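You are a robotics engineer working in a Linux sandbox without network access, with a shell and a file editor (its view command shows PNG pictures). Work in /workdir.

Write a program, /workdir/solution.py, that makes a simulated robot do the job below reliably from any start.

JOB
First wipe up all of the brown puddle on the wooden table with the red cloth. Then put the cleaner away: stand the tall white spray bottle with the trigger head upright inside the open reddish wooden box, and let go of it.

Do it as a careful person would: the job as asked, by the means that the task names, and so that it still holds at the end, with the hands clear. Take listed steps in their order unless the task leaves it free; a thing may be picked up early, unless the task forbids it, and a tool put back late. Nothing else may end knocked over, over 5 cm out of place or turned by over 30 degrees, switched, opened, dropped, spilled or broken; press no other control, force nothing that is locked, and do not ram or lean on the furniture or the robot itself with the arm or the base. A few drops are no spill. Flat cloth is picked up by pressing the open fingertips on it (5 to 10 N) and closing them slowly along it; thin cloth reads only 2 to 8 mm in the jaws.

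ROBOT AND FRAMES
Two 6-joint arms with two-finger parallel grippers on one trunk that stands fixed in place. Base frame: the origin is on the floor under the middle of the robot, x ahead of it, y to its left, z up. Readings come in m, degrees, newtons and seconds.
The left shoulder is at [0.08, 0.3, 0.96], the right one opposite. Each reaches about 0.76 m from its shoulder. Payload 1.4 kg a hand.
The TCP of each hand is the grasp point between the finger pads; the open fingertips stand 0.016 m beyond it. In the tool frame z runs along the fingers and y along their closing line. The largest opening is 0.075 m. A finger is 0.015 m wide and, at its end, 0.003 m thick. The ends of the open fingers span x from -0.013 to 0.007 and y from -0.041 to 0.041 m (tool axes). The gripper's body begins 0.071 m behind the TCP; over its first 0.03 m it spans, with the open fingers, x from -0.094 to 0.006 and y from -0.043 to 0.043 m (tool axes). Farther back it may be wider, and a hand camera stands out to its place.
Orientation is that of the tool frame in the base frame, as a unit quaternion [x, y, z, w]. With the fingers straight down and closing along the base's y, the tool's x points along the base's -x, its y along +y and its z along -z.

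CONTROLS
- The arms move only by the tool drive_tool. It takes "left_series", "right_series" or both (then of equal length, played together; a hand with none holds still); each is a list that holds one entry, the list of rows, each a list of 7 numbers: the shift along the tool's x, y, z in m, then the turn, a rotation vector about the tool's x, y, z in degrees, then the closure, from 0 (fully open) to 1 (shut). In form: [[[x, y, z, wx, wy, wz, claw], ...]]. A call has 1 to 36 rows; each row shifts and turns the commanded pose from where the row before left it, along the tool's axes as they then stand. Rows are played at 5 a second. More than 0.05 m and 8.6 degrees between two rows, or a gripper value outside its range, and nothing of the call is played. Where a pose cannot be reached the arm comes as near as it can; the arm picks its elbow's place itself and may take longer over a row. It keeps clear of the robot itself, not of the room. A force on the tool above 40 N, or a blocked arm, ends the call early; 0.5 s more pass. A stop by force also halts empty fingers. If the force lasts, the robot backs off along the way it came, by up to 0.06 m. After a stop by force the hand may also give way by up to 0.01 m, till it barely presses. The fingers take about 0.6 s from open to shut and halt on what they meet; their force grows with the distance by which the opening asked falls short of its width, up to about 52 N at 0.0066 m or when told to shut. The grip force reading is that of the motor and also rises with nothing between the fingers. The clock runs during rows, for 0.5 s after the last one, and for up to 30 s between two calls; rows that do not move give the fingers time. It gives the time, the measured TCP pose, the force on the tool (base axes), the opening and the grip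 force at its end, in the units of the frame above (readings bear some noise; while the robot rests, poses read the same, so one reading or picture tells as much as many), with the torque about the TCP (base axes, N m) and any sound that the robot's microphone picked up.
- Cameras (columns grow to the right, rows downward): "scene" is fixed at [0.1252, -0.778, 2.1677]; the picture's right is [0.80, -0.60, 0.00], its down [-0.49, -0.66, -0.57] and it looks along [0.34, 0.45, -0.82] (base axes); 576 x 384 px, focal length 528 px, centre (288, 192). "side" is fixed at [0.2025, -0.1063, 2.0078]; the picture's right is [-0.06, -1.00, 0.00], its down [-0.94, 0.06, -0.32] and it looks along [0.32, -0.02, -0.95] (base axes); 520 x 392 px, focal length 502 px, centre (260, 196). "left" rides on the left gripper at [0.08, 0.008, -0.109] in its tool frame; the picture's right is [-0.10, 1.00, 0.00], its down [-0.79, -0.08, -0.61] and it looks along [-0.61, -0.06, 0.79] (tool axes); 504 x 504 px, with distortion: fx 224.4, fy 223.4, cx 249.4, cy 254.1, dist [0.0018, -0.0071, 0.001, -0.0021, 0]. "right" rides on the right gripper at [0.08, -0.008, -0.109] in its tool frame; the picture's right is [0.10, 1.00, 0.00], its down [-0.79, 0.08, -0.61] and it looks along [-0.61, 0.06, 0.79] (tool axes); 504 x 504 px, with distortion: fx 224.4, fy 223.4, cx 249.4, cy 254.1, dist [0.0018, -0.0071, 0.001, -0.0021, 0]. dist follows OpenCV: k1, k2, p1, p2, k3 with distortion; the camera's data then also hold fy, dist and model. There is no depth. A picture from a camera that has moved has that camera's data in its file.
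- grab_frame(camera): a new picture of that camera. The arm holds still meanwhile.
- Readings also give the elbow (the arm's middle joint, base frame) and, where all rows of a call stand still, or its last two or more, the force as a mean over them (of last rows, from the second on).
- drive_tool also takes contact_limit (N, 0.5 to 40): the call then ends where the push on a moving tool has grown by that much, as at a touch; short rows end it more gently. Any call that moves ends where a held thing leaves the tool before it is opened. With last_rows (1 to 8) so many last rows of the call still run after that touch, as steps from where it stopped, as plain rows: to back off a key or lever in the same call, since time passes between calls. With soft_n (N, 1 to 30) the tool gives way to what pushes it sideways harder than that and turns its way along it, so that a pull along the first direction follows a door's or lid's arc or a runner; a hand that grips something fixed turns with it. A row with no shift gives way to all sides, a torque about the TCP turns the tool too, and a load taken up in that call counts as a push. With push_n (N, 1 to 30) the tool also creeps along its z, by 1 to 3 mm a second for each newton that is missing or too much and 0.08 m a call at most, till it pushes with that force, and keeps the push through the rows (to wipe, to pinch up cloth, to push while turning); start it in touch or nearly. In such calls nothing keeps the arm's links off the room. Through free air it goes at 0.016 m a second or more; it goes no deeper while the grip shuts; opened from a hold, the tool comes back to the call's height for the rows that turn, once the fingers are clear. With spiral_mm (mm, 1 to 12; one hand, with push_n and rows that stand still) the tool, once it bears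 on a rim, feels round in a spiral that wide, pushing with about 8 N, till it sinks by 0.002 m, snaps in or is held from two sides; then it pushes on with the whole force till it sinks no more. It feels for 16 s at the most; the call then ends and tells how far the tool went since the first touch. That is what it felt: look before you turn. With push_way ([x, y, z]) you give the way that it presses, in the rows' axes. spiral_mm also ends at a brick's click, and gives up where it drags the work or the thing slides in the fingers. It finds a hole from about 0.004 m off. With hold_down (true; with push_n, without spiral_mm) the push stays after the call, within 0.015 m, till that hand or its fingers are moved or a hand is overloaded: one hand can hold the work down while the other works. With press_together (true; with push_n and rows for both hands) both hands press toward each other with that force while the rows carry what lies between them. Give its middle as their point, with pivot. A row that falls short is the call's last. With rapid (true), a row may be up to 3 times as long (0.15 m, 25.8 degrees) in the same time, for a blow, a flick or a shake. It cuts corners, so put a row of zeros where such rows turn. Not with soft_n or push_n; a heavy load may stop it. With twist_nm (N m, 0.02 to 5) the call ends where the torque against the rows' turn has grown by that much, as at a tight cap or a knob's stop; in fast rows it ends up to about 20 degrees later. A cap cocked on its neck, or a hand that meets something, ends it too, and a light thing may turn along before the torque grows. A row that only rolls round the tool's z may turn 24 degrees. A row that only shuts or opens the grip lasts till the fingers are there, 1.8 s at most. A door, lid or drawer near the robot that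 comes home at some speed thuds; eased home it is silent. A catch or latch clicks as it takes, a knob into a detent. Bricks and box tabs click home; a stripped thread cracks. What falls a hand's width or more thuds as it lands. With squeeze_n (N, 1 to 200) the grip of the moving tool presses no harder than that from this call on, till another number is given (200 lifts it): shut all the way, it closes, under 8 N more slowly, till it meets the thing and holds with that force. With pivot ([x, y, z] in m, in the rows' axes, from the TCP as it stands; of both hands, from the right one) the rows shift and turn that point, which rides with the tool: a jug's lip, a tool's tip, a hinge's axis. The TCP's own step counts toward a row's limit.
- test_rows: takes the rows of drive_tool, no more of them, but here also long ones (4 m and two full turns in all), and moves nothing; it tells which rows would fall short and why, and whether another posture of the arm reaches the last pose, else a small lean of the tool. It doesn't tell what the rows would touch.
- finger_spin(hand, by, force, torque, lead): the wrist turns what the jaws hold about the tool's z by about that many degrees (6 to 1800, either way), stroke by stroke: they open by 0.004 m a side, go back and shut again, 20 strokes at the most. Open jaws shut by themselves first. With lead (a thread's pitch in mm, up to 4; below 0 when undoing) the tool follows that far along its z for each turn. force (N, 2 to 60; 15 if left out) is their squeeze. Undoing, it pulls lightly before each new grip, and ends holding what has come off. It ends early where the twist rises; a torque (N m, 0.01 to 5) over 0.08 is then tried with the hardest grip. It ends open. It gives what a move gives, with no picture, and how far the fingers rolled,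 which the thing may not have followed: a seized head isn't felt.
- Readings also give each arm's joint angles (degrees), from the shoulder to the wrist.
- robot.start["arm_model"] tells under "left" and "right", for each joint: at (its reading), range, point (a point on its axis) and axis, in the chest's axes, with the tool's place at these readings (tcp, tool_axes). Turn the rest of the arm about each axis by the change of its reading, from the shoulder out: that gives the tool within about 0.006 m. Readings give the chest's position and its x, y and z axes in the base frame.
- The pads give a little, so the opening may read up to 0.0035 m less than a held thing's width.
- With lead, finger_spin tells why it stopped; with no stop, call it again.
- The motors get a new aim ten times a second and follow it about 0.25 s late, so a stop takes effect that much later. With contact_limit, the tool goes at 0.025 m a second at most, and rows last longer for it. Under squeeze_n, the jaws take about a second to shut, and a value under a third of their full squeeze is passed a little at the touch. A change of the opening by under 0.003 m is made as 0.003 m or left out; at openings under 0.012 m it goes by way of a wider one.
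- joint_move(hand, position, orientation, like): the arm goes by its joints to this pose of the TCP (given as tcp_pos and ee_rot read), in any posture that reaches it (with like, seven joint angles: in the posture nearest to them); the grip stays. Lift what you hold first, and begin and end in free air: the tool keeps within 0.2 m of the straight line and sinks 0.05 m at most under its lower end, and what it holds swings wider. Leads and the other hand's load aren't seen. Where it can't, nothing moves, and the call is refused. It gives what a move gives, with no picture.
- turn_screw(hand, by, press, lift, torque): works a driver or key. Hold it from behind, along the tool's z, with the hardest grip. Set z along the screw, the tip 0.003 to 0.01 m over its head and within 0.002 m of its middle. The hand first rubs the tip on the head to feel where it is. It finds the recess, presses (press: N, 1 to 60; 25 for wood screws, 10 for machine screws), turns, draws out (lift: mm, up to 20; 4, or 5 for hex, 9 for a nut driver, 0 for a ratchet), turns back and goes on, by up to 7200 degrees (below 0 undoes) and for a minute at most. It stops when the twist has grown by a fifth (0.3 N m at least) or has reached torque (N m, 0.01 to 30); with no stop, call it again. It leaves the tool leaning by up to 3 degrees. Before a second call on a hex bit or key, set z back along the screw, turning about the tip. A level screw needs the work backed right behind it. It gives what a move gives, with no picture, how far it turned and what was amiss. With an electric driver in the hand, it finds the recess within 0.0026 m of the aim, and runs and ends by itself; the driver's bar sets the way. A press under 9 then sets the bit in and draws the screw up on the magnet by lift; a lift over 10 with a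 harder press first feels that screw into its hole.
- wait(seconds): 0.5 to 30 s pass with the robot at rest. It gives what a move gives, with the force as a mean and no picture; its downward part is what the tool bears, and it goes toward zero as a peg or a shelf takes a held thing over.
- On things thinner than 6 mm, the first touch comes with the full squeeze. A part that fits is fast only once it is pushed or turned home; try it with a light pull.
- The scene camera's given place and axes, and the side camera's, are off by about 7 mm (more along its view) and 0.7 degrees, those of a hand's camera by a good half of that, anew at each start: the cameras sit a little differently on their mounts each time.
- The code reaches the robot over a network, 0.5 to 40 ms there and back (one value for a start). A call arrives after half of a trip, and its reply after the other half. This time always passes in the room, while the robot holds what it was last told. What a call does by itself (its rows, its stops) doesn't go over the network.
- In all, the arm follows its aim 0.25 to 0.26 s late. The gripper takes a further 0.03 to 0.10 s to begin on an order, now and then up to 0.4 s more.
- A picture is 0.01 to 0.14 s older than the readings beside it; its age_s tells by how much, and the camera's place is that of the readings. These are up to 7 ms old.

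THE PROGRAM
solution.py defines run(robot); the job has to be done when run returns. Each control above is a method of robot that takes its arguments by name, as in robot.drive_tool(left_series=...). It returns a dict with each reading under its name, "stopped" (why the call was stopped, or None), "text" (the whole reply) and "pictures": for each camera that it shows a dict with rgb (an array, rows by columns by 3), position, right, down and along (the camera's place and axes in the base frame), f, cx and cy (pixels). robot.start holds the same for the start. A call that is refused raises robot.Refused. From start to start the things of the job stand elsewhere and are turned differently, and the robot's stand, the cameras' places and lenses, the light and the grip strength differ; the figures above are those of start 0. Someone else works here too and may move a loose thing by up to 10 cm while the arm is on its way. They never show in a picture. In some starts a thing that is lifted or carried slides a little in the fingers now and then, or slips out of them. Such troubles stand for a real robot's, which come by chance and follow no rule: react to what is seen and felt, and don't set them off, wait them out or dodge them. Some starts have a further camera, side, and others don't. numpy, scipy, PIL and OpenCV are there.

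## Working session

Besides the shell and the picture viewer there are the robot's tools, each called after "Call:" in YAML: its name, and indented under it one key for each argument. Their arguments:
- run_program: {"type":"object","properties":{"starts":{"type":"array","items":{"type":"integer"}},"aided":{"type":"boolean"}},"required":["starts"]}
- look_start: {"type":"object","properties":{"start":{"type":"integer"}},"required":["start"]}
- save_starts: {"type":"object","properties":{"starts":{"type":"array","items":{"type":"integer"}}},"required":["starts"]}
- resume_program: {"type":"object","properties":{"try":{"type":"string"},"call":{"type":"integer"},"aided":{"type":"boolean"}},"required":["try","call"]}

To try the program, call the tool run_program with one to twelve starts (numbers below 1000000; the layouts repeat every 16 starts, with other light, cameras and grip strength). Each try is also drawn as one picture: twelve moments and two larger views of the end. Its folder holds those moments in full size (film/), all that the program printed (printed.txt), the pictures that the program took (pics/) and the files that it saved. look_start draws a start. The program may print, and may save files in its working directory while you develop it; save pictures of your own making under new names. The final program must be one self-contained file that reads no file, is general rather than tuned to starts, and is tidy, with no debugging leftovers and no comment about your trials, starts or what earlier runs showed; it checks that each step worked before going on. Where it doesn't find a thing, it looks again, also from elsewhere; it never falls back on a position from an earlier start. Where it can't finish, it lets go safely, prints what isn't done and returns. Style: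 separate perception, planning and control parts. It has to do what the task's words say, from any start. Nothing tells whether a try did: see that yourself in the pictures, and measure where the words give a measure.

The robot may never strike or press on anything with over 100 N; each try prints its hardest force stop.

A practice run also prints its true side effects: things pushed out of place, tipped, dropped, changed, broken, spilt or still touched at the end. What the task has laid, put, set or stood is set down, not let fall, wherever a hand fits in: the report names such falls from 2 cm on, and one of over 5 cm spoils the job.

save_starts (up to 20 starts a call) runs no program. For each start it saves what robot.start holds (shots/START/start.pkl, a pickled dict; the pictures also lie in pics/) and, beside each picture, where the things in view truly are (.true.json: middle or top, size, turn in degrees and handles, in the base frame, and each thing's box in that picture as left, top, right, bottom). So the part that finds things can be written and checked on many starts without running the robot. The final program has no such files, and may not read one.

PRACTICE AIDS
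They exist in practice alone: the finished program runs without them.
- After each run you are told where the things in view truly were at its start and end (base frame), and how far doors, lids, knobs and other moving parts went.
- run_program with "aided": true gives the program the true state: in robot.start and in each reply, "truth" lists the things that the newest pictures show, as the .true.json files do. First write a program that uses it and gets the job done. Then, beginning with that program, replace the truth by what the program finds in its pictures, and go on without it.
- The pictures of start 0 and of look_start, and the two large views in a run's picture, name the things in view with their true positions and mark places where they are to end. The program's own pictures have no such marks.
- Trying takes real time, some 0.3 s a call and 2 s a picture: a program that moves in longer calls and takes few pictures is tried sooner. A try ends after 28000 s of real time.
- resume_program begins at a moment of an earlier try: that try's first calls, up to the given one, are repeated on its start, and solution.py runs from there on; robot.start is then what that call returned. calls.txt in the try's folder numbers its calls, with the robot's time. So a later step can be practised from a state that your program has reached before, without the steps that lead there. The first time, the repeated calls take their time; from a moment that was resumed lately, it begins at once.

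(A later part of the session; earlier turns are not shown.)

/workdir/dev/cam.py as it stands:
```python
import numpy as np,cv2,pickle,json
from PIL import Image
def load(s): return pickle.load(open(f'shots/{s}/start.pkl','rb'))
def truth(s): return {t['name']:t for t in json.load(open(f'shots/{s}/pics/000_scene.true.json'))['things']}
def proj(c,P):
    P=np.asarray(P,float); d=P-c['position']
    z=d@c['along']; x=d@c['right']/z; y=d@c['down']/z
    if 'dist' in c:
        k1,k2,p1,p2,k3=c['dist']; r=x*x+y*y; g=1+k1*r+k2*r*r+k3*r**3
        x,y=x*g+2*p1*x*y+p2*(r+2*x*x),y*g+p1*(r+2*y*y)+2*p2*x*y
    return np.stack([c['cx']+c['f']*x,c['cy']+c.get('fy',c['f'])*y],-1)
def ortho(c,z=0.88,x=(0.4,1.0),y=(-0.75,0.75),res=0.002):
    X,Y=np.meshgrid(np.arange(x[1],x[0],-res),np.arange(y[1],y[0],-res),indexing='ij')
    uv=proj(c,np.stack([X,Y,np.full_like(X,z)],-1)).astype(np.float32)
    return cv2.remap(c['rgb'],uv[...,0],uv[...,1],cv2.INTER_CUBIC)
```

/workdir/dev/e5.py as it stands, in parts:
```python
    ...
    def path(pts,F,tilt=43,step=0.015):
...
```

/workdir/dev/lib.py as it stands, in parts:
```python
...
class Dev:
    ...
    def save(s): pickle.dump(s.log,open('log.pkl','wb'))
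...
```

```bash
cd /workdir; for s in 15 4 7; do echo == $s; grep -v "^#" runs/010_start$s/dbg.txt | tail -n +8 | sed 's/  */ /g' | cut -c1-170; done
```

```text
== 15
 {'name': 'spray bottle', 'centre': [0.623, -0.262, 1.015], 'yaw': 76.0, 'tilt': 0}
line7 t=10.4 lag 0.004 ang 0.5 dq [-0.2 0.5 -0.3 0.3 -0.4 0.2] err [-0.002 0. 0.003] [-0.1 -0.4 -0.2] F [-8.3, -1.2, -0.7] 0.05 
lift20 t=17.5 lag 0.091 ang 15.0 dq [ 0.1 -3.2 -3.1 -8.6 0.5 -0.2] err [ 0.003 0.001 -0.01 ] [0. 1. 0.3] F [-6.2, -1.5, -12.9] 0.0333 
 {'name': 'spray bottle', 'centre': [0.628, -0.256, 1.117], 'yaw': 59.0, 'tilt': 7}
== r 0.45 psi 60
move36 t=25.3 lag 0.045 ang 15.0 dq [ -1.5 1.8 -6.8 -3.8 -13.9 0.4] err [ 0.018 -0.003 -0.006] [ -0. 0.9 -12.4] F [-3.7, 0.7, -10.8] 0.0325 
move6 t=27.0 lag 0.037 ang 8.4 dq [-0.1 -1.6 -2.6 -4.7 -0.8 0.6] err [ 0. 0.001 -0.004] [ 0. 0.7 -0.6] F [-5.3, 2.0, -9.4] 0.0325 
hold1 t=27.7 lag 0.037 ang 8.3 dq [-0.1 -1.6 -2.6 -4.7 -0.8 0.6] err [ 0. 0.001 -0.004] [ 0.1 0.6 -0.6] F [-4.6, 2.6, -10.9] 0.0325 
hold6 t=29.4 lag 0.036 ang 8.3 dq [-0.1 -1.7 -2.6 -4.7 -0.8 0.6] err [ 0. 0.001 -0.004] [ 0.1 0.6 -0.6] F [-4.9, 1.7, -9.4] 0.0325 
hold12 t=32.3 lag 0.036 ang 8.2 dq [-0.1 -1.7 -2.6 -4.7 -0.8 0.6] err [ 0. 0. -0.004] [ 0. 0.5 -0.7] F [-3.1, 1.7, -11.0] 0.0325 
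== r 0.55 psi 60
move13 t=35.4 lag 0.044 ang 8.8 dq [ 0.3 -2.2 -2.3 -4.7 0.1 0.3] err [-0.001 -0.003 -0.001] [ 0. 0.1 -0.1] F [-11.6, 1.9, -14.9] 0.0325 
hold1 t=36.1 lag 0.043 ang 8.8 dq [ 0.3 -2.2 -2.3 -4.7 0.1 0.3] err [-0.001 -0.003 -0.001] [-0. 0.1 -0.3] F [-7.1, 0.4, -11.9] 0.0325 
hold6 t=37.8 lag 0.043 ang 8.8 dq [ 0.3 -2.2 -2.2 -4.7 0.1 0.3] err [-0.001 -0.003 -0.001] [ 0. 0.1 -0.1] F [-7.3, 1.0, -12.4] 0.0325 
hold12 t=40.7 lag 0.043 ang 8.8 dq [ 0.3 -2.2 -2.2 -4.7 0.1 0.3] err [-0.001 -0.002 -0. ] [-0. 0.1 -0.2] F [-6.0, 0.8, -11.6] 0.0325 
== r 0.6 psi 45
move8 t=42.8 lag 0.062 ang 11.1 dq [ 0.3 -3. -1.9 -6.2 0.3 -0. ] err [ 0.001 -0.003 -0.001] [-0. -0.1 0. ] F [-8.8, 0.8, -13.0] 0.0325 
hold1 t=43.5 lag 0.062 ang 11.0 dq [ 0.3 -3. -1.9 -6.2 0.3 -0. ] err [ 0.001 -0.003 -0.001] [-0. -0.2 -0. ] F [-7.9, 0.4, -12.3] 0.0325 
hold6 t=45.2 lag 0.061 ang 11.0 dq [ 0.3 -3. -1.9 -6.2 0.3 -0. ] err [ 0.001 -0.003 -0.001] [-0. -0.2 -0. ] F [-7.4, 0.0, -12.0] 0.0325 
hold12 t=48.1 lag 0.061 ang 11.0 dq [ 0.3 -3. -1.8 -6.2 0.3 -0. ] err [ 0.001 -0.003 -0. ] [-0. -0.2 -0. ] F [-7.7, -0.7, -11.5] 0.0325 
== r 0.5 psi 45
move13 t=51.3 lag 0.063 ang 11.6 dq [-0.2 -3.7 -2.1 -6.1 -0.8 0.4] err [ 0.008 -0.001 -0.012] [ 0. 1.2 -0.7] F [10.8, -1.0, -1.8] 0.0325 
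hold1 t=52.0 lag 0.064 ang 11.7 dq [-0.2 -3.7 -2.3 -6.1 -0.9 0.4] err [ 0.008 -0.001 -0.013] [-0. 1.3 -0.7] F [5.9, -0.2, -4.3] 0.0325 
hold6 t=53.7 lag 0.064 ang 11.7 dq [-0.2 -3.7 -2.3 -6.1 -0.9 0.4] err [ 0.008 -0.001 -0.013] [-0. 1.3 -0.7] F [6.0, -0.4, -4.5] 0.0325 
hold12 t=56.6 lag 0.064 ang 11.7 dq [-0.2 -3.6 -2.4 -6.1 -0.9 0.4] err [ 0.008 -0.001 -0.013] [ 0. 1.3 -0.7] F [6.8, -0.3, -5.2] 0.0325 
== r 0.4 psi 30
move10 t=59.1 lag 0.058 ang 11.7 dq [ 0.1 -3. -2. -7. 0.4 0.3] err [ 0.005 -0.001 -0.004] [-0.1 0.3 0.3] F [6.8, -0.8, -2.6] 0.0325 
hold1 t=59.8 lag 0.058 ang 11.7 dq [ 0.1 -3. -2. -7. 0.4 0.3] err [ 0.005 -0.001 -0.005] [-0.1 0.3 0.3] F [4.0, 0.3, -4.9] 0.0325 
hold6 t=61.5 lag 0.058 ang 11.8 dq [ 0.1 -3. -2. -7. 0.4 0.3] err [ 0.005 -0.001 -0.005] [-0.1 0.4 0.3] F [4.3, 0.3, -5.3] 0.0325 
hold12 t=64.4 lag 0.058 ang 11.7 dq [ 0.1 -3. -2. -7. 0.4 0.3] err [ 0.005 -0.001 -0.005] [-0.1 0.3 0.3] F [3.8, 0.5, -5.1] 0.0325 
== r 0.5 psi 30
move6 t=66.1 lag 0.069 ang 12.9 dq [ 0.3 -2.3 -3. -7.7 0.2 0.2] err [-0. -0.002 -0.005] [-0.1 0.5 -0.1] F [-8.8, 0.1, -13.3] 0.0325 
hold1 t=66.8 lag 0.069 ang 12.9 dq [ 0.3 -2.3 -3.1 -7.7 0.3 0.2] err [-0. -0.002 -0.005] [-0.1 0.5 -0.1] F [-4.8, -0.9, -11.7] 0.0325 
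hold6 t=68.5 lag 0.069 ang 12.8 dq [ 0.3 -2.3 -3. -7.7 0.3 0.2] err [-0. -0.002 -0.005] [-0.1 0.4 -0.1] F [-4.6, 0.6, -11.0] 0.0325 
hold12 t=71.5 lag 0.069 ang 12.7 dq [ 0.3 -2.3 -3. -7.7 0.3 0.2] err [-0. -0.002 -0.004] [-0.1 0.3 -0.2] F [-4.3, 0.0, -11.6] 0.0325 
== r 0.6 psi 30
move12 t=74.4 lag 0.079 ang 13.4 dq [ 0.3 -2.2 -3.6 -7.7 -0.1 0.2] err [-0.001 -0.003 -0.004] [-0.1 0.2 -0.4] F [-9.4, -0.7, -13.4] 0.0325 
hold1 t=75.1 lag 0.078 ang 13.4 dq [ 0.3 -2.2 -3.6 -7.6 -0.1 0.1] err [-0.001 -0.003 -0.003] [-0.1 0.3 -0.4] F [-7.4, 0.4, -12.5] 0.0325 
hold6 t=76.8 lag 0.078 ang 13.4 dq [ 0.3 -2.2 -3.6 -7.7 -0.1 0.1] err [-0.001 -0.003 -0.003] [-0.1 0.2 -0.4] F [-7.8, 0.4, -11.7] 0.0325 
hold12 t=79.7 lag 0.078 ang 13.4 dq [ 0.3 -2.2 -3.5 -7.7 -0.1 0.1] err [-0.001 -0.003 -0.003] [-0.1 0.2 -0.4] F [-6.2, -0.6, -12.4] 0.0325 
== r 0.4 psi 0
move22 t=85.1 lag 0.148 ang 28.5 dq [ 0.5 -4.6 -4.2 -19.5 1. -0. ] err [-0.002 -0.001 -0.074] [-1.7 14.5 0.4] F [0.0, -0.2, -4.7] 0.0325 stopped in row 22 (right hand): t
== r 0.5 psi 0
jm t=86.0 lag 0.080 ang 13.9 dq [ 0.2 -1.8 -2.9 -9. 0.2 -0. ] err [-0.002 -0.001 0.003] [ 0.1 -0.6 0. ] F [-5.4, -1.1, -13.5] 0.0325 
hold1 t=86.7 lag 0.080 ang 13.9 dq [ 0.2 -1.8 -2.9 -9.1 0.1 -0. ] err [-0.002 -0.001 0.002] [ 0. -0.6 -0.1] F [-2.9, -0.6, -10.6] 0.0325 
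hold6 t=88.4 lag 0.080 ang 14.0 dq [ 0.2 -1.8 -2.9 -9.1 0.1 -0. ] err [-0.002 -0.001 0.002] [ 0. -0.5 -0. ] F [-3.1, -0.3, -10.1] 0.0325 
hold12 t=91.3 lag 0.080 ang 14.0 dq [ 0.2 -1.9 -2.9 -9.1 0.1 -0. ] err [-0.002 -0.001 0.002] [ 0.1 -0.5 0. ] F [-3.7, -1.3, -10.5] 0.0325 
== r 0.6 psi 0
move10 t=93.8 lag 0.096 ang 15.7 dq [-0. -2.3 -3.6 -9.8 -0. -0. ] err [-0.002 -0.001 -0.005] [-0.1 0.7 0. ] F [-12.8, -2.4, -16.4] 0.0322 
hold1 t=94.5 lag 0.096 ang 15.7 dq [ 0.1 -2.3 -3.6 -9.8 0.1 -0. ] err [-0.002 -0.001 -0.004] [-0.1 0.7 -0.1] F [-7.3, -1.4, -11.4] 0.0322 
hold6 t=96.2 lag 0.096 ang 15.7 dq [ 0.1 -2.3 -3.5 -9.9 0.1 -0. ] err [-0.002 -0.001 -0.004] [-0.1 0.7 -0.1] F [-7.5, -1.1, -12.1] 0.0322 
hold12 t=99.2 lag 0.096 ang 15.7 dq [ 0.1 -2.3 -3.5 -9.9 0.1 -0. ] err [-0.002 -0.001 -0.004] [-0.1 0.7 0. ] F [-6.6, -0.3, -11.9] 0.0322 
== r 0.67 psi 0
move11 t=101.9 lag 0.101 ang 15.4 dq [ 0.1 -1.8 -5.5 -8.1 0.1 -0. ] err [-0.001 -0.001 -0.003] [-0. 0.2 -0.1] F [-11.0, -1.8, -14.0] 0.0322 
hold1 t=102.6 lag 0.101 ang 15.4 dq [ 0.1 -1.8 -5.5 -8.1 0.1 -0. ] err [-0.001 -0.001 -0.003] [-0. 0.2 -0.1] F [-10.4, -2.5, -14.3] 0.0322 
hold6 t=104.3 lag 0.101 ang 15.4 dq [ 0.1 -1.8 -5.5 -8.1 0.1 -0. ] err [-0.001 -0.001 -0.003] [-0. 0.2 -0. ] F [-10.2, -0.9, -14.0] 0.0322 
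hold12 t=107.2 lag 0.101 ang 15.4 dq [ 0.1 -1.9 -5.4 -8.1 0.1 -0. ] err [-0.001 -0.001 -0.003] [-0. 0.2 -0.1] F [-9.2, -1.6, -13.4] 0.0322 
== r 0.67 psi 20
unreachable [ 0.7236 -0.2068 1.223 ]
move2 t=108.1 lag 0.099 ang 15.7 dq [-0.1 -2.8 -2.9 -9.9 -0.1 -0. ] err [-0.001 0.001 -0.002] [0. 0.6 0.1] F [-12.3, -1.0, -13.5] 0.0322 
hold1 t=109.3 lag 0.183 ang 29.7 dq [ -0.2 -5.7 -4.9 -19.1 -0.1 -0. ] err [-0.001 0.002 -0.087] [-1.7 14.4 0.1] F [2.2, 0.0, -5.7] 0.0322 stopped in row 1 (right hand): t
 {'name': 'spray bottle', 'centre': [0.704, -0.208, 1.038], 'yaw': 78.0, 'tilt': 23}
== 4
 {'name': 'spray bottle', 'centre': [0.645, -0.165, 1.015], 'yaw': 74.0, 'tilt': 0}
line7 t=11.3 lag 0.005 ang 0.6 dq [-0.1 0.6 -0.5 0.6 -0.2 0.2] err [-0.002 -0.001 0.004] [ 0.1 -0.6 0.1] F [-5.5, -1.9, -1.4] 0.0499 
lift18 t=18.0 lag 0.078 ang 13.2 dq [ 0. -2.5 -3.2 -7.6 0.1 0. ] err [-0.001 0. -0.002] [0. 0. 0.1] F [-13.2, -6.5, -16.8] 0.0304 
 {'name': 'spray bottle', 'centre': [0.647, -0.162, 1.155], 'yaw': 75.0, 'tilt': 1}
== r 0.45 psi 60
move36 t=25.9 lag 0.049 ang 15.5 dq [ -3.7 1.9 -7.3 -3.9 -16.3 0.1] err [ 0.02 0.011 -0.008] [ 0. 1.4 -12.6] F [-9.1, 2.0, -14.2] 0.0304 
move6 t=27.6 lag 0.037 ang 8.6 dq [-0.2 -1.7 -2.3 -5.9 -0.8 1.2] err [ 0. 0.001 -0.004] [-0. 0.9 -0.7] F [-8.7, 2.2, -13.7] 0.0304 
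hold1 t=28.3 lag 0.037 ang 8.6 dq [-0.1 -1.8 -2.2 -5.8 -0.8 1.2] err [ 0.001 0.001 -0.005] [-0. 0.9 -0.7] F [-4.5, 2.0, -11.1] 0.0304 
hold6 t=30.1 lag 0.037 ang 8.6 dq [-0.1 -1.8 -2.2 -5.8 -0.8 1.2] err [ 0.001 0.001 -0.004] [-0. 0.9 -0.7] F [-4.1, 1.2, -10.6] 0.0304 
hold12 t=33.0 lag 0.037 ang 8.6 dq [-0.1 -1.8 -2.2 -5.8 -0.8 1.2] err [ 0.001 0.001 -0.004] [-0. 0.9 -0.7] F [-4.4, 2.5, -10.0] 0.0304 
== r 0.55 psi 60
move13 t=36.1 lag 0.043 ang 8.7 dq [ 0.2 -2.7 -0.9 -6.7 -0.1 1.5] err [-0. -0.002 -0. ] [-0.3 -0. -0.2] F [-10.2, 2.1, -13.6] 0.0304 
hold1 t=36.9 lag 0.043 ang 8.7 dq [ 0.2 -2.7 -0.9 -6.7 -0.1 1.5] err [-0.001 -0.002 -0. ] [-0.3 -0. -0.2] F [-7.8, 0.8, -11.1] 0.0304 
hold6 t=38.6 lag 0.043 ang 8.7 dq [ 0.2 -2.7 -0.8 -6.8 -0.1 1.5] err [-0.001 -0.002 -0. ] [-0.3 0.1 -0.4] F [-7.3, 0.9, -11.5] 0.0304 
hold12 t=41.5 lag 0.043 ang 8.7 dq [ 0.2 -2.7 -0.8 -6.8 -0.1 1.5] err [-0.001 -0.002 -0. ] [-0.3 -0. -0.2] F [-6.8, 0.4, -12.0] 0.0304 
== r 0.6 psi 45
move8 t=43.6 lag 0.062 ang 11.4 dq [ 0.2 -2.8 -1.9 -6.9 -0.1 0.3] err [ 0. -0.002 -0.001] [-0.2 0.2 -0.3] F [-14.7, 1.0, -16.4] 0.0301 
hold1 t=44.4 lag 0.061 ang 11.2 dq [ 0.2 -2.8 -1.9 -6.9 -0.1 0.3] err [ 0. -0.002 -0. ] [-0.1 0. -0.3] F [-7.9, 0.4, -11.9] 0.0301 
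hold6 t=46.1 lag 0.061 ang 11.2 dq [ 0.2 -2.8 -1.8 -6.9 -0.1 0.3] err [ 0. -0.002 -0. ] [-0.1 0. -0.3] F [-7.3, 0.6, -11.8] 0.0301 
hold12 t=49.0 lag 0.061 ang 11.2 dq [ 0.2 -2.8 -1.8 -6.9 -0.1 0.3] err [ 0. -0.002 -0. ] [-0.1 0. -0.3] F [-7.6, 1.0, -11.2] 0.0301 
== r 0.5 psi 45
move13 t=52.2 lag 0.063 ang 12.1 dq [-0.2 -3.5 -2.1 -6.7 -1. 0.3] err [ 0.007 -0.001 -0.012] [ 0.1 1.7 -0.8] F [6.0, -0.1, -6.1] 0.0297 
hold1 t=52.9 lag 0.063 ang 12.1 dq [-0.2 -3.5 -2.1 -6.6 -1. 0.4] err [ 0.007 -0.001 -0.012] [ 0.1 1.7 -0.8] F [6.4, -0.1, -4.2] 0.0297 
hold6 t=54.6 lag 0.063 ang 12.1 dq [-0.2 -3.5 -2.1 -6.6 -1. 0.3] err [ 0.007 -0.001 -0.012] [ 0.1 1.7 -0.9] F [6.0, -0.9, -3.8] 0.0297 
hold12 t=57.6 lag 0.063 ang 12.1 dq [-0.2 -3.5 -2.1 -6.6 -1. 0.3] err [ 0.007 -0.001 -0.012] [ 0.1 1.7 -0.8] F [6.3, -0.4, -5.4] 0.0297 
== r 0.4 psi 30
move10 t=60.2 lag 0.058 ang 11.9 dq [-0.2 -2.8 -1.7 -7.6 -0.1 0.4] err [ 0.005 0.001 -0.004] [-0.2 0.5 0.1] F [1.1, -0.6, -9.9] 0.0297 
hold1 t=61.0 lag 0.059 ang 12.4 dq [-0.1 -2.8 -1.8 -8. -0.1 0.5] err [ 0.004 -0. -0.006] [-0.2 1. 0.1] F [3.0, -0.9, -5.8] 0.0297 
hold6 t=62.7 lag 0.059 ang 12.4 dq [-0.1 -2.8 -1.8 -8. -0.1 0.5] err [ 0.004 -0. -0.006] [-0.2 1. 0.1] F [2.8, -0.4, -6.1] 0.0297 
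hold12 t=65.6 lag 0.059 ang 12.4 dq [-0.1 -2.8 -1.8 -8. -0.1 0.5] err [ 0.004 -0. -0.006] [-0.2 1. -0. ] F [2.0, -0.2, -7.0] 0.0297 
== r 0.5 psi 30
move6 t=67.4 lag 0.071 ang 13.1 dq [ 0.3 -2.4 -2.8 -8.2 0.2 0.5] err [ 0. -0.002 -0.007] [-0.3 0.8 -0.2] F [-7.0, -0.7, -13.4] 0.0297 
hold1 t=68.1 lag 0.071 ang 13.1 dq [ 0.3 -2.4 -2.8 -8.2 0.2 0.5] err [ 0. -0.002 -0.006] [-0.3 0.8 -0.1] F [-5.2, 0.0, -12.2] 0.0297 
hold6 t=69.8 lag 0.070 ang 13.1 dq [ 0.3 -2.4 -2.8 -8.2 0.2 0.5] err [ 0. -0.002 -0.006] [-0.3 0.7 -0.1] F [-5.1, 0.4, -11.3] 0.0297 
hold12 t=72.8 lag 0.070 ang 13.1 dq [ 0.3 -2.4 -2.7 -8.2 0.2 0.5] err [ 0. -0.002 -0.006] [-0.2 0.7 -0. ] F [-5.5, -0.4, -11.1] 0.0297 
== r 0.6 psi 30
move12 t=75.8 lag 0.078 ang 13.6 dq [ 0.2 -2.8 -2.4 -8.6 -0. 0.3] err [-0. -0.002 -0.003] [-0.2 0.5 -0.2] F [-1.0, -1.5, -7.9] 0.0297 
hold1 t=76.5 lag 0.078 ang 13.6 dq [ 0.1 -2.8 -2.4 -8.6 -0.2 0.4] err [-0. -0.002 -0.003] [-0.2 0.4 -0.3] F [-5.8, -0.3, -10.3] 0.0297 
hold6 t=78.3 lag 0.078 ang 13.6 dq [ 0.1 -2.8 -2.4 -8.6 -0.2 0.4] err [-0. -0.001 -0.003] [-0.2 0.4 -0.3] F [-6.1, 0.3, -10.7] 0.0297 
hold12 t=81.2 lag 0.078 ang 13.6 dq [ 0.1 -2.8 -2.4 -8.6 -0.2 0.4] err [-0. -0.001 -0.003] [-0.2 0.4 -0.1] F [-5.5, -0.7, -9.7] 0.0297 
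== r 0.4 psi 0
move22 t=86.1 lag 0.080 ang 14.7 dq [ 0.2 -2.9 -2.1 -9.8 0.4 0.1] err [ 0.004 0. -0.004] [-0.3 0.7 0.2] F [3.5, -1.1, -7.8] 0.0297 
hold1 t=87.4 lag 0.150 ang 28.9 dq [ 0.2 -4.7 -4.4 -19.8 0.4 0.2] err [-0.003 -0.001 -0.076] [-2.3 14.7 0.3] F [0.1, 0.2, -6.4] 0.0297 stopped in row 1 (right hand): the 
== r 0.5 psi 0
jm t=88.3 lag 0.082 ang 14.3 dq [ 0. -1.7 -3.1 -9.4 0.2 0.2] err [-0.002 -0. 0. ] [-0.2 -0.2 0.1] F [-6.9, -1.3, -12.4] 0.0297 
hold1 t=89.0 lag 0.086 ang 15.0 dq [ 0. -2. -3.1 -9.9 0.2 0.2] err [-0.002 -0. -0.004] [-0.2 0.5 0.3] F [-4.2, -0.4, -10.1] 0.0297 
hold6 t=90.8 lag 0.086 ang 15.0 dq [ 0. -2. -3.1 -9.9 0.2 0.2] err [-0.002 -0. -0.004] [-0.3 0.5 0.2] F [-4.7, -1.2, -10.7] 0.0297 
hold12 t=93.7 lag 0.086 ang 14.9 dq [ 0. -2. -3.1 -9.9 0.2 0.2] err [-0.002 -0. -0.003] [-0.2 0.4 0.1] F [-3.6, -0.7, -10.4] 0.0297 
== r 0.6 psi 0
move10 t=96.2 lag 0.097 ang 15.8 dq [ 0. -2.3 -3.7 -9.7 0.1 0.1] err [-0.002 -0. -0.005] [-0.2 0.8 0.1] F [-7.9, -0.7, -12.5] 0.0297 
hold1 t=97.0 lag 0.097 ang 15.7 dq [ 0. -2.3 -3.7 -9.7 0.1 0.1] err [-0.003 -0. -0.005] [-0.2 0.7 -0.1] F [-5.1, -1.1, -12.2] 0.0297 
hold6 t=98.7 lag 0.096 ang 15.7 dq [ 0. -2.3 -3.7 -9.7 0.1 0.1] err [-0.002 -0. -0.005] [-0.2 0.7 0.1] F [-6.3, -0.6, -12.8] 0.0297 
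hold12 t=101.6 lag 0.096 ang 15.6 dq [ 0. -2.3 -3.6 -9.8 0.1 0.1] err [-0.002 -0. -0.005] [-0.2 0.6 0.1] F [-6.5, -0.4, -11.9] 0.0297 
== r 0.67 psi 0
move11 t=104.4 lag 0.102 ang 15.9 dq [ 0.1 -2.5 -3.9 -9.4 0.1 0.1] err [-0.001 -0.001 -0.004] [-0.2 0.7 -0.1] F [-11.0, -1.4, -13.5] 0.0297 
hold1 t=105.1 lag 0.101 ang 15.8 dq [ 0. -2.7 -3.4 -9.7 0.1 0.1] err [-0.001 -0. -0.003] [-0.2 0.6 0.1] F [-13.0, -1.8, -15.2] 0.0297 
hold6 t=107.3 lag 0.181 ang 29.4 dq [ 0. -5.3 -5.3 -18.8 0.1 0.2] err [-0.002 -0. -0.085] [-2.2 14. 0.1] F [1.2, 0.4, -6.9] 0.0297 stopped in row 6 (right hand): the arm 
== r 0.67 psi 20
unreachable [ 0.7235 -0.2068 1.223 ]
jm t=108.1 lag 0.116 ang 16.6 dq [-0.3 -3.9 -3.8 -8.9 -0.4 0.2] err [ 0.005 0.003 -0.017] [-0.4 1.4 -0.1] F [14.7, 1.9, 2.2] 0.0297 
hold1 t=109.4 lag 0.198 ang 30.8 dq [ -0.3 -6.5 -5.9 -18.3 -0.5 0.3] err [ 0.003 0.003 -0.101] [-2.2 15.5 -0.1] F [1.9, 0.3, -6.1] 0.0297 stopped in row 1 (right hand): t
 {'name': 'spray bottle', 'centre': [0.714, -0.204, 1.051], 'yaw': 107.0, 'tilt': 21}
== 7
 {'name': 'spray bottle', 'centre': [0.626, -0.153, 1.015], 'yaw': 7.0, 'tilt': 0}
line7 t=10.4 lag 0.007 ang 0.8 dq [-0.3 0.8 -0.5 0.3 -0.3 -0.1] err [-0.003 0.001 0.006] [ 0.4 -0.7 -0. ] F [-7.4, -0.8, -0.9] 0.075 
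lift20 t=17.1 lag 0.101 ang 15.7 dq [-0. -3.3 -3.5 -8.9 0.2 0. ] err [ 0.003 0.001 -0.011] [-0.3 0.9 0.2] F [-7.7, -2.5, -15.1] 0.032 
 {'name': 'spray bottle', 'centre': [0.631, -0.153, 1.143], 'yaw': 9.0, 'tilt': 4}
== r 0.45 psi 60
move32 t=24.0 lag 0.034 ang 7.7 dq [-0.3 -1.8 -2. -4.8 -0.9 0.9] err [ 0.001 0.001 -0.002] [-0.1 0. -0.6] F [0.4, 1.1, -5.6] 0.032 
hold1 t=24.8 lag 0.034 ang 7.7 dq [-0.2 -1.8 -2. -4.8 -0.9 0.9] err [ 0.002 0.001 -0.002] [-0.1 0. -0.6] F [-2.7, 1.6, -9.1] 0.032 
hold6 t=26.5 lag 0.034 ang 7.7 dq [-0.2 -1.8 -2. -4.8 -0.9 0.9] err [ 0.002 0.001 -0.002] [-0.1 0. -0.6] F [-2.2, 1.0, -8.1] 0.032 
hold12 t=29.4 lag 0.034 ang 7.7 dq [-0.2 -1.8 -1.9 -4.8 -0.9 0.9] err [ 0.002 0.001 -0.002] [-0.1 0. -0.7] F [-2.7, 1.0, -8.2] 0.032 
== r 0.55 psi 60
move13 t=32.5 lag 0.042 ang 8.3 dq [ 0.4 -2.4 -1.4 -5.5 -0.2 1.1] err [ 0. -0.003 0.001] [-0.3 -0.4 -0.5] F [-10.2, 1.1, -13.7] 0.032 
hold1 t=33.2 lag 0.042 ang 8.3 dq [ 0.4 -2.4 -1.4 -5.5 -0.2 1.1] err [-0. -0.003 0.001] [-0.3 -0.4 -0.5] F [-8.5, 0.6, -12.3] 0.032 
hold6 t=35.0 lag 0.042 ang 8.3 dq [ 0.3 -2.4 -1.4 -5.5 -0.2 1.1] err [ 0. -0.003 0.001] [-0.3 -0.4 -0.6] F [-7.8, 1.6, -12.1] 0.032 
hold12 t=37.9 lag 0.042 ang 8.3 dq [ 0.3 -2.4 -1.4 -5.5 -0.2 1.1] err [ 0. -0.003 0.001] [-0.3 -0.4 -0.5] F [-6.8, 0.4, -12.6] 0.032 
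== r 0.6 psi 45
move8 t=40.0 lag 0.059 ang 10.4 dq [ 0.4 -3. -1.5 -6.3 0.2 0.4] err [ 0.001 -0.004 0.002] [-0.4 -0.7 -0.1] F [-11.3, 0.8, -14.7] 0.032 
hold1 t=40.7 lag 0.059 ang 10.4 dq [ 0.4 -3. -1.5 -6.3 0.2 0.4] err [ 0.001 -0.004 0.002] [-0.4 -0.7 -0.1] F [-8.5, 1.3, -11.5] 0.032 
hold6 t=42.4 lag 0.059 ang 10.4 dq [ 0.3 -3. -1.5 -6.3 0.2 0.4] err [ 0.001 -0.004 0.002] [-0.4 -0.7 -0.1] F [-7.5, 1.4, -11.7] 0.032 
hold12 t=45.4 lag 0.059 ang 10.4 dq [ 0.3 -3.1 -1.5 -6.3 0.2 0.4] err [ 0.001 -0.004 0.002] [-0.3 -0.8 -0.2] F [-7.7, 0.3, -11.1] 0.032 
== r 0.5 psi 45
move13 t=48.5 lag 0.063 ang 11.7 dq [-0.3 -3.9 -1.6 -6.8 -0.8 0.5] err [ 0.009 -0.001 -0.012] [-0. 1.3 -0.6] F [8.6, -1.4, -2.8] 0.032 
hold1 t=49.2 lag 0.063 ang 11.8 dq [-0.3 -3.9 -1.6 -6.8 -0.8 0.6] err [ 0.009 -0.001 -0.012] [-0.1 1.4 -0.5] F [7.2, 0.2, -3.8] 0.032 
hold6 t=50.9 lag 0.063 ang 11.8 dq [-0.3 -3.9 -1.6 -6.8 -0.8 0.5] err [ 0.009 -0.001 -0.012] [-0.1 1.4 -0.5] F [5.9, -0.6, -5.0] 0.032 
hold12 t=53.8 lag 0.063 ang 11.8 dq [-0.2 -3.9 -1.6 -6.8 -0.8 0.5] err [ 0.008 -0.001 -0.012] [-0.1 1.4 -0.5] F [5.9, 0.6, -4.8] 0.032 
== r 0.4 psi 30
move10 t=56.4 lag 0.056 ang 11.1 dq [-0.1 -2.8 -2. -6.6 0.1 0.5] err [ 0.005 -0. -0.003] [-0.4 -0.2 0.1] F [4.6, 0.0, -5.1] 0.032 
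hold1 t=57.1 lag 0.056 ang 11.1 dq [-0.1 -2.8 -2. -6.6 0.1 0.5] err [ 0.005 -0. -0.003] [-0.4 -0.2 0.1] F [4.6, 0.7, -4.7] 0.032 
hold6 t=58.8 lag 0.056 ang 11.1 dq [-0.1 -2.8 -2. -6.6 0.1 0.5] err [ 0.005 -0. -0.003] [-0.4 -0.2 0.3] F [4.7, -1.1, -4.7] 0.032 
hold12 t=61.7 lag 0.057 ang 11.2 dq [-0.1 -2.8 -2.1 -6.6 0.1 0.5] err [ 0.005 -0. -0.003] [-0.4 -0.1 0.2] F [4.1, 0.9, -5.9] 0.032 
== r 0.5 psi 30
move6 t=63.4 lag 0.068 ang 12.6 dq [ 0.3 -2.3 -2.7 -8.1 0.1 0.5] err [-0. -0.003 -0.003] [-0.3 0.3 -0.2] F [-4.6, -1.0, -9.7] 0.032 
hold1 t=64.2 lag 0.067 ang 12.6 dq [ 0.4 -2.3 -2.6 -8.1 0.1 0.5] err [-0. -0.003 -0.003] [-0.3 0.3 -0.2] F [-5.5, 0.7, -12.3] 0.032 
hold6 t=65.9 lag 0.067 ang 12.6 dq [ 0.3 -2.3 -2.6 -8.1 0.1 0.5] err [-0. -0.003 -0.003] [-0.3 0.3 -0.2] F [-4.4, -0.5, -11.3] 0.032 
hold12 t=68.8 lag 0.067 ang 12.6 dq [ 0.3 -2.3 -2.6 -8.1 0.1 0.5] err [-0. -0.003 -0.003] [-0.3 0.3 -0.2] F [-4.1, 0.9, -11.0] 0.032 
== r 0.6 psi 30
move12 t=71.7 lag 0.076 ang 12.9 dq [ 0.3 -2.4 -3.1 -7.7 -0.1 0.3] err [-0.001 -0.003 -0. ] [-0.2 -0.2 -0.3] F [-9.5, -0.9, -14.1] 0.032 
hold1 t=72.4 lag 0.076 ang 13.0 dq [ 0.2 -2.4 -3.1 -7.6 -0.1 0.3] err [-0. -0.002 -0.001] [-0.2 -0.2 -0.3] F [-8.4, 0.0, -12.7] 0.032 
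hold6 t=74.2 lag 0.076 ang 13.0 dq [ 0.2 -2.4 -3. -7.6 -0.1 0.3] err [-0. -0.002 -0.001] [-0.2 -0.2 -0.3] F [-7.6, 0.1, -12.1] 0.032 
hold12 t=77.1 lag 0.076 ang 12.9 dq [ 0.2 -2.4 -3. -7.7 -0.1 0.3] err [-0. -0.002 -0. ] [-0.2 -0.2 -0.3] F [-6.8, -0.2, -12.9] 0.032 
== r 0.4 psi 0
move22 t=82.5 lag 0.148 ang 28.5 dq [ 0.6 -5. -4.1 -19.5 1. 0. ] err [-0.001 -0.001 -0.074] [-1.8 14.5 0.3] F [-0.4, -0.9, -6.6] 0.0319 stopped in row 22 (right hand): th
== r 0.5 psi 0
jm t=83.4 lag 0.082 ang 14.1 dq [ 0.2 -1.8 -3.2 -9. -0. 0.2] err [-0.002 -0.002 0. ] [-0.1 -0.4 -0.1] F [-7.9, -1.7, -12.4] 0.032 
hold1 t=84.6 lag 0.157 ang 28.1 dq [ 0.1 -4. -5.4 -18.6 0.1 0.1] err [-0.007 -0.002 -0.075] [-2. 13.5 -0.1] F [0.1, -0.9, -7.1] 0.0319 stopped in row 1 (right hand): the 
== r 0.6 psi 0
jm t=85.7 lag 0.086 ang 14.3 dq [ 0.1 -1.9 -3.5 -8.8 -0. 0.1] err [-0.004 -0.002 0.005] [ 0.1 -0.7 -0.2] F [-9.4, -2.9, -13.1] 0.0319 
hold1 t=86.9 lag 0.170 ang 28.6 dq [ 0.1 -4.8 -5.2 -18.5 0.1 0.1] err [-0.004 -0.002 -0.079] [-2. 13.5 -0.1] F [0.7, 1.2, -6.7] 0.0319 stopped in row 1 (right hand): the 
== r 0.67 psi 0
jm t=88.1 lag 0.086 ang 13.3 dq [ 0.1 -1.5 -4.4 -7.4 -0. 0. ] err [-0.003 -0.002 0.012] [ 0.2 -1.9 -0.1] F [-17.4, -3.8, -16.8] 0.0319 
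hold1 t=89.4 lag 0.182 ang 29.2 dq [ 0.1 -5. -6.3 -17.9 0.1 0. ] err [-0.001 -0.002 -0.085] [-1.9 13.9 -0.1] F [2.1, -0.5, -6.7] 0.0319 stopped in row 1 (right hand): the
== r 0.67 psi 20
unreachable [ 0.7234 -0.2067 1.223 ]
jm t=90.1 lag 0.110 ang 16.5 dq [-0.4 -3.5 -3.5 -9.4 -0.4 0. ] err [ 0.003 0.003 -0.012] [-0.2 1.3 -0.1] F [-7.7, 0.1, -13.7] 0.0319 
hold1 t=91.3 lag 0.187 ang 29.6 dq [ -0.4 -6.3 -4.8 -18.4 -0.3 0. ] err [ 0.002 0.003 -0.09 ] [-1.8 14.3 0. ] F [1.3, 0.2, -6.0] 0.0319 stopped in row 1 (right hand): the
 {'name': 'spray bottle', 'centre': [0.709, -0.206, 1.067], 'yaw': 13.0, 'tilt': 18}
```

```bash
cd /workdir; ls runs/010_start15/pics runs/010_start15/film; cat runs/010_start15/calls.txt | head -16; python3 - <<'EOF'
import sys; sys.path.insert(0,'dev')
from cam import *
for s in range(16):
    t=truth(s); 
    b=t.get('spray bottle'); x=t.get('cherry box'); c=t.get('solvent cloth')
    f=lambda m:(round(float(np.hypot(m[0]-0.06,m[1]+0.3)),3),round(float(np.degrees(np.arctan2(m[1]+0.3,m[0]-0.06)))))
    g=lambda t:t.get('centre') or t.get('middle')
    print(s,'bottle',g(b),b.get('yaw',b.get('turn')),f(g(b)),'box',x and (g(x),x.get('yaw',x.get('turn')),f(g(x))),'cloth',g(c)[1])
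EOF
```

```text
runs/010_start15/film:
00_0s.png
01_13s.png
02_25s.png
03_38s.png
04_43s.png
05_54s.png
06_59s.png
07_71s.png
08_77s.png
09_91s.png
10_99s.png
11_109s.png

runs/010_start15/pics:
000_left.json
000_left.png
000_right.json
000_right.png
000_scene.json
000_scene.png
000_side.json
000_side.png
003_side.json
003_side.png
006_side.json
006_side.png
008_side.json
008_side.png
013_side.json
013_side.png
072_side.json
072_side.png
1 2.6 s drive_tool
2 3.9 s joint_move
3 3.9 s grab_frame
4 7.0 s drive_tool
5 7.0 s grab_frame
6 8.5 s drive_tool
7 8.5 s grab_frame
8 10.4 s drive_tool
9 13.0 s drive_tool
10 17.5 s drive_tool
11 17.5 s grab_frame
12 25.3 s drive_tool
13 27.0 s drive_tool
14 27.7 s drive_tool
15 29.4 s drive_tool
16 32.3 s drive_tool
0 bottle [0.527, -0.082, 1.015] -26.0 (0.515, 25) box ([0.596, -0.454, 0.915], -89.0, (0.558, -16)) cloth 0.008
1 bottle [0.668, 0.03, 1.015] 25.0 (0.692, 28) box ([0.752, -0.25, 0.915], 168.0, (0.694, 4)) cloth 0.258
2 bottle [0.559, -0.228, 1.015] 114.0 (0.504, 8) box ([0.712, -0.525, 0.915], 40.0, (0.69, -19)) cloth 0.008
3 bottle [0.622, 0.054, 1.015] 44.0 (0.664, 32) box ([0.751, -0.255, 0.915], 172.0, (0.692, 4)) cloth 0.258
4 bottle [0.645, -0.165, 1.015] 74.0 (0.6, 13) box ([0.681, -0.532, 0.915], -54.0, (0.663, -20)) cloth 0.008
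5 bottle [0.558, -0.113, 1.015] -43.0 (0.532, 21) box ([0.717, -0.392, 0.915], -103.0, (0.663, -8)) cloth 0.058
6 bottle [0.698, -0.168, 1.015] 21.0 (0.652, 12) box ([0.622, -0.399, 0.915], -27.0, (0.571, -10)) cloth 0.058
7 bottle [0.626, -0.153, 1.015] 7.0 (0.585, 15) box ([0.728, -0.373, 0.915], 106.0, (0.672, -6)) cloth 0.058
8 bottle [0.757, -0.224, 1.015] 136.0 (0.701, 6) box ([0.747, -0.459, 0.915], 127.0, (0.705, -13)) cloth 0.058
9 bottle [0.527, -0.159, 1.015] -124.0 (0.488, 17) box ([0.669, -0.413, 0.915], -4.0, (0.619, -11)) cloth 0.058
10 bottle [0.535, -0.099, 1.015] 169.0 (0.516, 23) box ([0.749, -0.402, 0.915], 68.0, (0.697, -8)) cloth 0.058
11 bottle [0.636, -0.116, 1.015] -51.0 (0.605, 18) box ([0.609, -0.44, 0.915], 29.0, (0.567, -14)) cloth 0.058
12 bottle [0.648, -0.187, 1.015] 48.0 (0.599, 11) box ([0.689, -0.443, 0.915], 28.0, (0.645, -13)) cloth 0.058
13 bottle [0.721, -0.207, 1.015] 172.0 (0.668, 8) box ([0.738, -0.47, 0.915], 4.0, (0.699, -14)) cloth 0.058
14 bottle [0.574, -0.104, 1.015] -17.0 (0.55, 21) box ([0.557, -0.463, 0.915], 4.0, (0.523, -18)) cloth 0.058
15 bottle [0.623, -0.262, 1.015] 76.0 (0.564, 4) box ([0.679, -0.51, 0.915], -101.0, (0.654, -19)) cloth 0.058
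```

View /workdir/runs/010_start15/film.png

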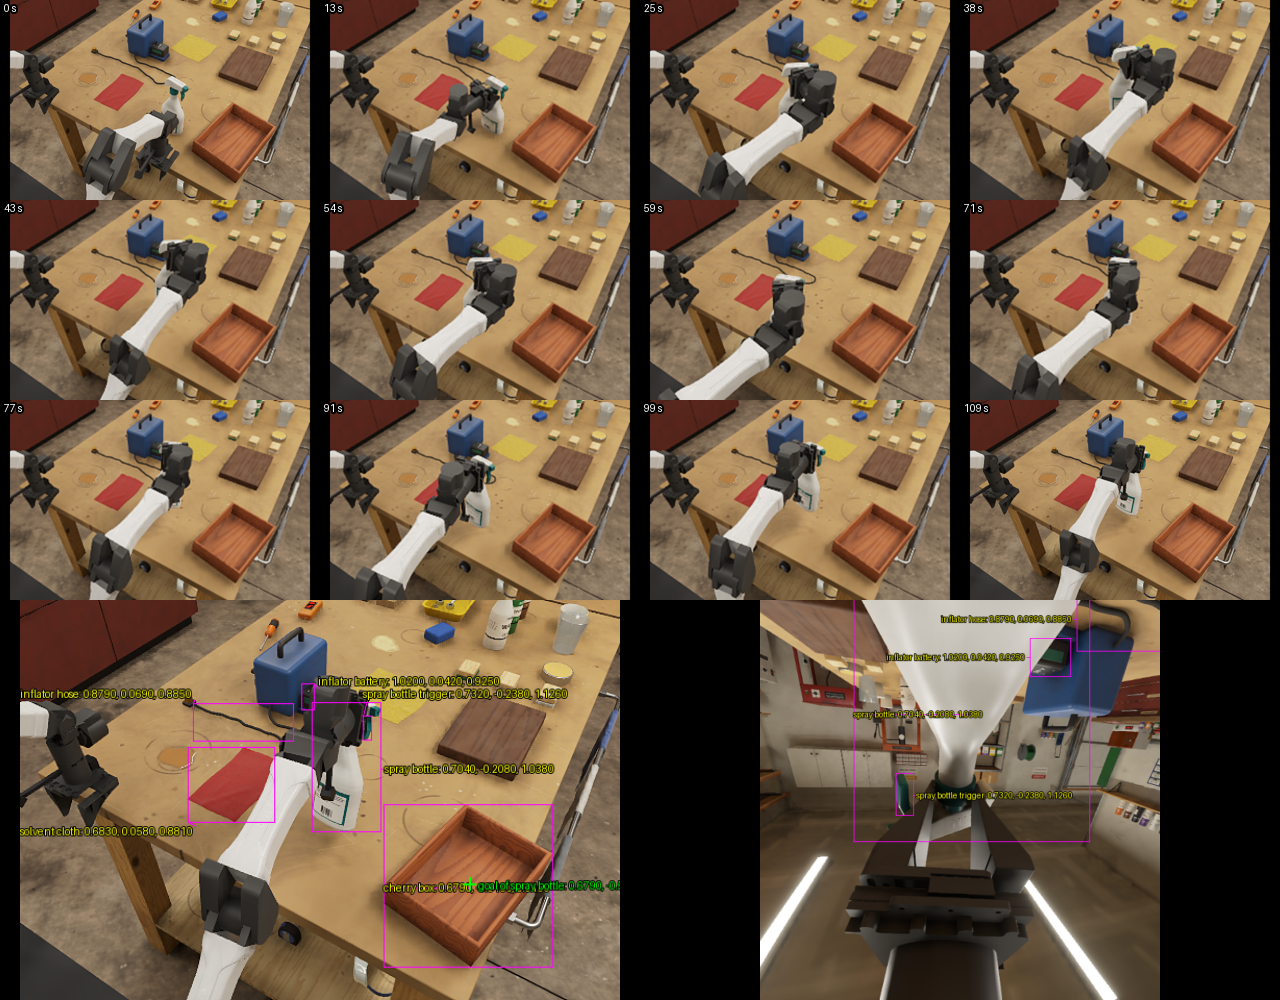

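```bash
cd /workdir; python3 - <<'EOF'
from PIL import Image
ims=[]
for s in (15,4,7):
    im=Image.open(f'runs/010_start{s}/pics/013_side.png'); ims.append(im.crop((220,40,420,240)).resize((500,500),Image.LANCZOS))
W=Image.new('RGB',(1500,500))
for i,m in enumerate(ims): W.paste(m,(500*i,0))
W.save('v/a.png')
EOF
python3 - <<'EOF'
import pickle
for s in (15,4,7):
    l=pickle.load(open(f'/workdir/runs/010_start{s}/log.pkl','rb'))
    print(s)
    for i in (9,10,11,12,13,14):
        r=l[i]; 
        b=[t for t in r.get('truth',[]) if t['name']=='spray bottle']
        print(i,r.get('right_tcp_pos'),r.get('right_grip_width'),r.get('right_gripper_force'),b and (b[0]['centre'],b[0]['yaw'],b[0]['tilt']), [x for x in r['text'].split('\n') if 'heard' in x or 'slid' in x or 'slip' in x])
EOF
```

```text
15
9 [0.6206, -0.2602, 1.0742] 0.0304 51.3 ([0.624, -0.262, 1.015], 76.0, 0) []
10 [0.6249, -0.2574, 1.2114] 0.0333 51.7 ([0.628, -0.256, 1.117], 59.0, 7) []
11 None None None ([0.628, -0.256, 1.117], 59.0, 7) []
12 [0.5233, -0.2403, 1.217] 0.0325 52.0 ([0.529, -0.236, 1.127], 124.0, 6) []
13 [0.5061, -0.2367, 1.2187] 0.0325 52.2 ([0.512, -0.231, 1.131], 136.0, 5) []
14 [0.5061, -0.2367, 1.2187] 0.0325 52.2 ([0.512, -0.231, 1.131], 136.0, 5) []
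4
9 [0.6422, -0.1637, 1.075] 0.0304 58.6 ([0.646, -0.165, 1.015], 74.0, 0) []
10 [0.6434, -0.1609, 1.2189] 0.0304 57.7 ([0.647, -0.162, 1.156], 75.0, 1) []
11 None None None ([0.647, -0.162, 1.155], 75.0, 1) []
12 [0.5255, -0.2268, 1.2149] 0.0304 57.9 ([0.532, -0.221, 1.156], 147.0, 5) []
13 [0.506, -0.2364, 1.2186] 0.0304 57.7 ([0.514, -0.231, 1.162], 159.0, 5) []
14 [0.5062, -0.2366, 1.2184] 0.0304 58.2 ([0.514, -0.231, 1.162], 159.0, 5) []
7
9 [0.6247, -0.1523, 1.0775] 0.032 53.5 ([0.628, -0.153, 1.016], 9.0, 1) []
10 [0.63, -0.1514, 1.2099] 0.032 53.8 ([0.631, -0.153, 1.143], 9.0, 4) []
11 None None None ([0.631, -0.153, 1.143], 9.0, 4) []
12 [0.507, -0.2359, 1.2214] 0.032 54.0 ([0.511, -0.24, 1.169], 69.0, 5) []
13 [0.5071, -0.2361, 1.2214] 0.032 53.9 ([0.511, -0.24, 1.169], 69.0, 5) []
14 [0.5071, -0.2362, 1.2214] 0.032 53.7 ([0.511, -0.24, 1.169], 69.0, 5) []
```

View /workdir/v/a.png

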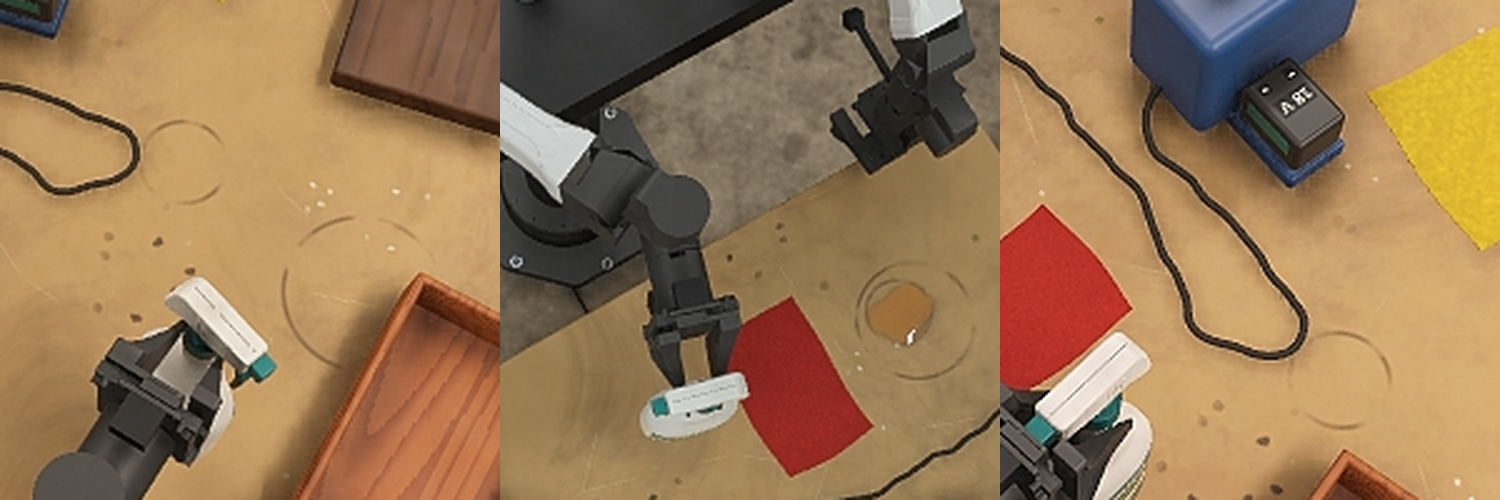

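Call:
save_starts:
  starts: [16,17,18,19,20,21,22,23,24,25,26,27,28,29,30,31,32,33,34,35]

```text
shots/16: start.pkl, pics/000_scene.true.json, pics/000_right.true.json, pics/000_left.true.json, pics/000_side.true.json
shots/17: start.pkl, pics/000_scene.true.json, pics/000_right.true.json, pics/000_left.true.json, pics/000_side.true.json
shots/18: start.pkl, pics/000_scene.true.json, pics/000_right.true.json, pics/000_left.true.json, pics/000_side.true.json
shots/19: start.pkl, pics/000_scene.true.json, pics/000_right.true.json, pics/000_left.true.json, pics/000_side.true.json
shots/20: start.pkl, pics/000_scene.true.json, pics/000_right.true.json, pics/000_left.true.json, pics/000_side.true.json
shots/21: start.pkl, pics/000_scene.true.json, pics/000_right.true.json, pics/000_left.true.json, pics/000_side.true.json
shots/22: start.pkl, pics/000_scene.true.json, pics/000_right.true.json, pics/000_left.true.json, pics/000_side.true.json
shots/23: start.pkl, pics/000_scene.true.json, pics/000_right.true.json, pics/000_left.true.json, pics/000_side.true.json
shots/24: start.pkl, pics/000_scene.true.json, pics/000_right.true.json, pics/000_left.true.json, pics/000_side.true.json
shots/25: start.pkl, pics/000_scene.true.json, pics/000_right.true.json, pics/000_left.true.json, pics/000_side.true.json
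shots/26: start.pkl, pics/000_scene.true.json, pics/000_right.true.json, pics/000_left.true.json, pics/000_side.true.json
shots/27: start.pkl, pics/000_scene.true.json, pics/000_right.true.json, pics/000_left.true.json, pics/000_side.true.json
shots/28: start.pkl, pics/000_scene.true.json, pics/000_right.true.json, pics/000_left.true.json, pics/000_side.true.json
shots/29: start.pkl, pics/000_scene.true.json, pics/000_right.true.json, pics/000_left.true.json, pics/000_side.true.json
shots/30: start.pkl, pics/000_scene.true.json, pics/000_right.true.json, pics/000_left.true.json, pics/000_side.true.json
shots/31: start.pkl, pics/000_scene.true.json, pics/000_right.true.json, pics/000_left.true.json, pics/000_side.true.json
shots/32: start.pkl, pics/000_scene.true.json, pics/000_right.true.json, pics/000_left.true.json, pics/000_side.true.json
shots/33: start.pkl, pics/000_scene.true.json, pics/000_right.true.json, pics/000_left.true.json, pics/000_side.true.json
shots/34: start.pkl, pics/000_scene.true.json, pics/000_right.true.json, pics/000_left.true.json, pics/000_side.true.json
shots/35: start.pkl, pics/000_scene.true.json, pics/000_right.true.json, pics/000_left.true.json, pics/000_side.true.json
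```

Call:
save_starts:
  starts: [36,37,38,39,40,41,42,43,44,45,46,47,48,49,50,51,52,53,54,55]

```text
shots/36: start.pkl, pics/000_scene.true.json, pics/000_right.true.json, pics/000_left.true.json, pics/000_side.true.json
shots/37: start.pkl, pics/000_scene.true.json, pics/000_right.true.json, pics/000_left.true.json, pics/000_side.true.json
shots/38: start.pkl, pics/000_scene.true.json, pics/000_right.true.json, pics/000_left.true.json, pics/000_side.true.json
shots/39: start.pkl, pics/000_scene.true.json, pics/000_right.true.json, pics/000_left.true.json, pics/000_side.true.json
shots/40: start.pkl, pics/000_scene.true.json, pics/000_right.true.json, pics/000_left.true.json, pics/000_side.true.json
shots/41: start.pkl, pics/000_scene.true.json, pics/000_right.true.json, pics/000_left.true.json, pics/000_side.true.json
shots/42: start.pkl, pics/000_scene.true.json, pics/000_right.true.json, pics/000_left.true.json, pics/000_side.true.json
shots/43: start.pkl, pics/000_scene.true.json, pics/000_right.true.json, pics/000_left.true.json, pics/000_side.true.json
shots/44: start.pkl, pics/000_scene.true.json, pics/000_right.true.json, pics/000_left.true.json, pics/000_side.true.json
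shots/45: start.pkl, pics/000_scene.true.json, pics/000_right.true.json, pics/000_left.true.json, pics/000_side.true.json
shots/46: start.pkl, pics/000_scene.true.json, pics/000_right.true.json, pics/000_left.true.json, pics/000_side.true.json
shots/47: start.pkl, pics/000_scene.true.json, pics/000_right.true.json, pics/000_left.true.json, pics/000_side.true.json
shots/48: start.pkl, pics/000_scene.true.json, pics/000_right.true.json, pics/000_left.true.json, pics/000_side.true.json
shots/49: start.pkl, pics/000_scene.true.json, pics/000_right.true.json, pics/000_left.true.json, pics/000_side.true.json
shots/50: start.pkl, pics/000_scene.true.json, pics/000_right.true.json, pics/000_left.true.json, pics/000_side.true.json
shots/51: start.pkl, pics/000_scene.true.json, pics/000_right.true.json, pics/000_left.true.json, pics/000_side.true.json
shots/52: start.pkl, pics/000_scene.true.json, pics/000_right.true.json, pics/000_left.true.json, pics/000_side.true.json
shots/53: start.pkl, pics/000_scene.true.json, pics/000_right.true.json, pics/000_left.true.json, pics/000_side.true.json
shots/54: start.pkl, pics/000_scene.true.json, pics/000_right.true.json, pics/000_left.true.json, pics/000_side.true.json
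shots/55: start.pkl, pics/000_scene.true.json, pics/000_right.true.json, pics/000_left.true.json, pics/000_side.true.json
```

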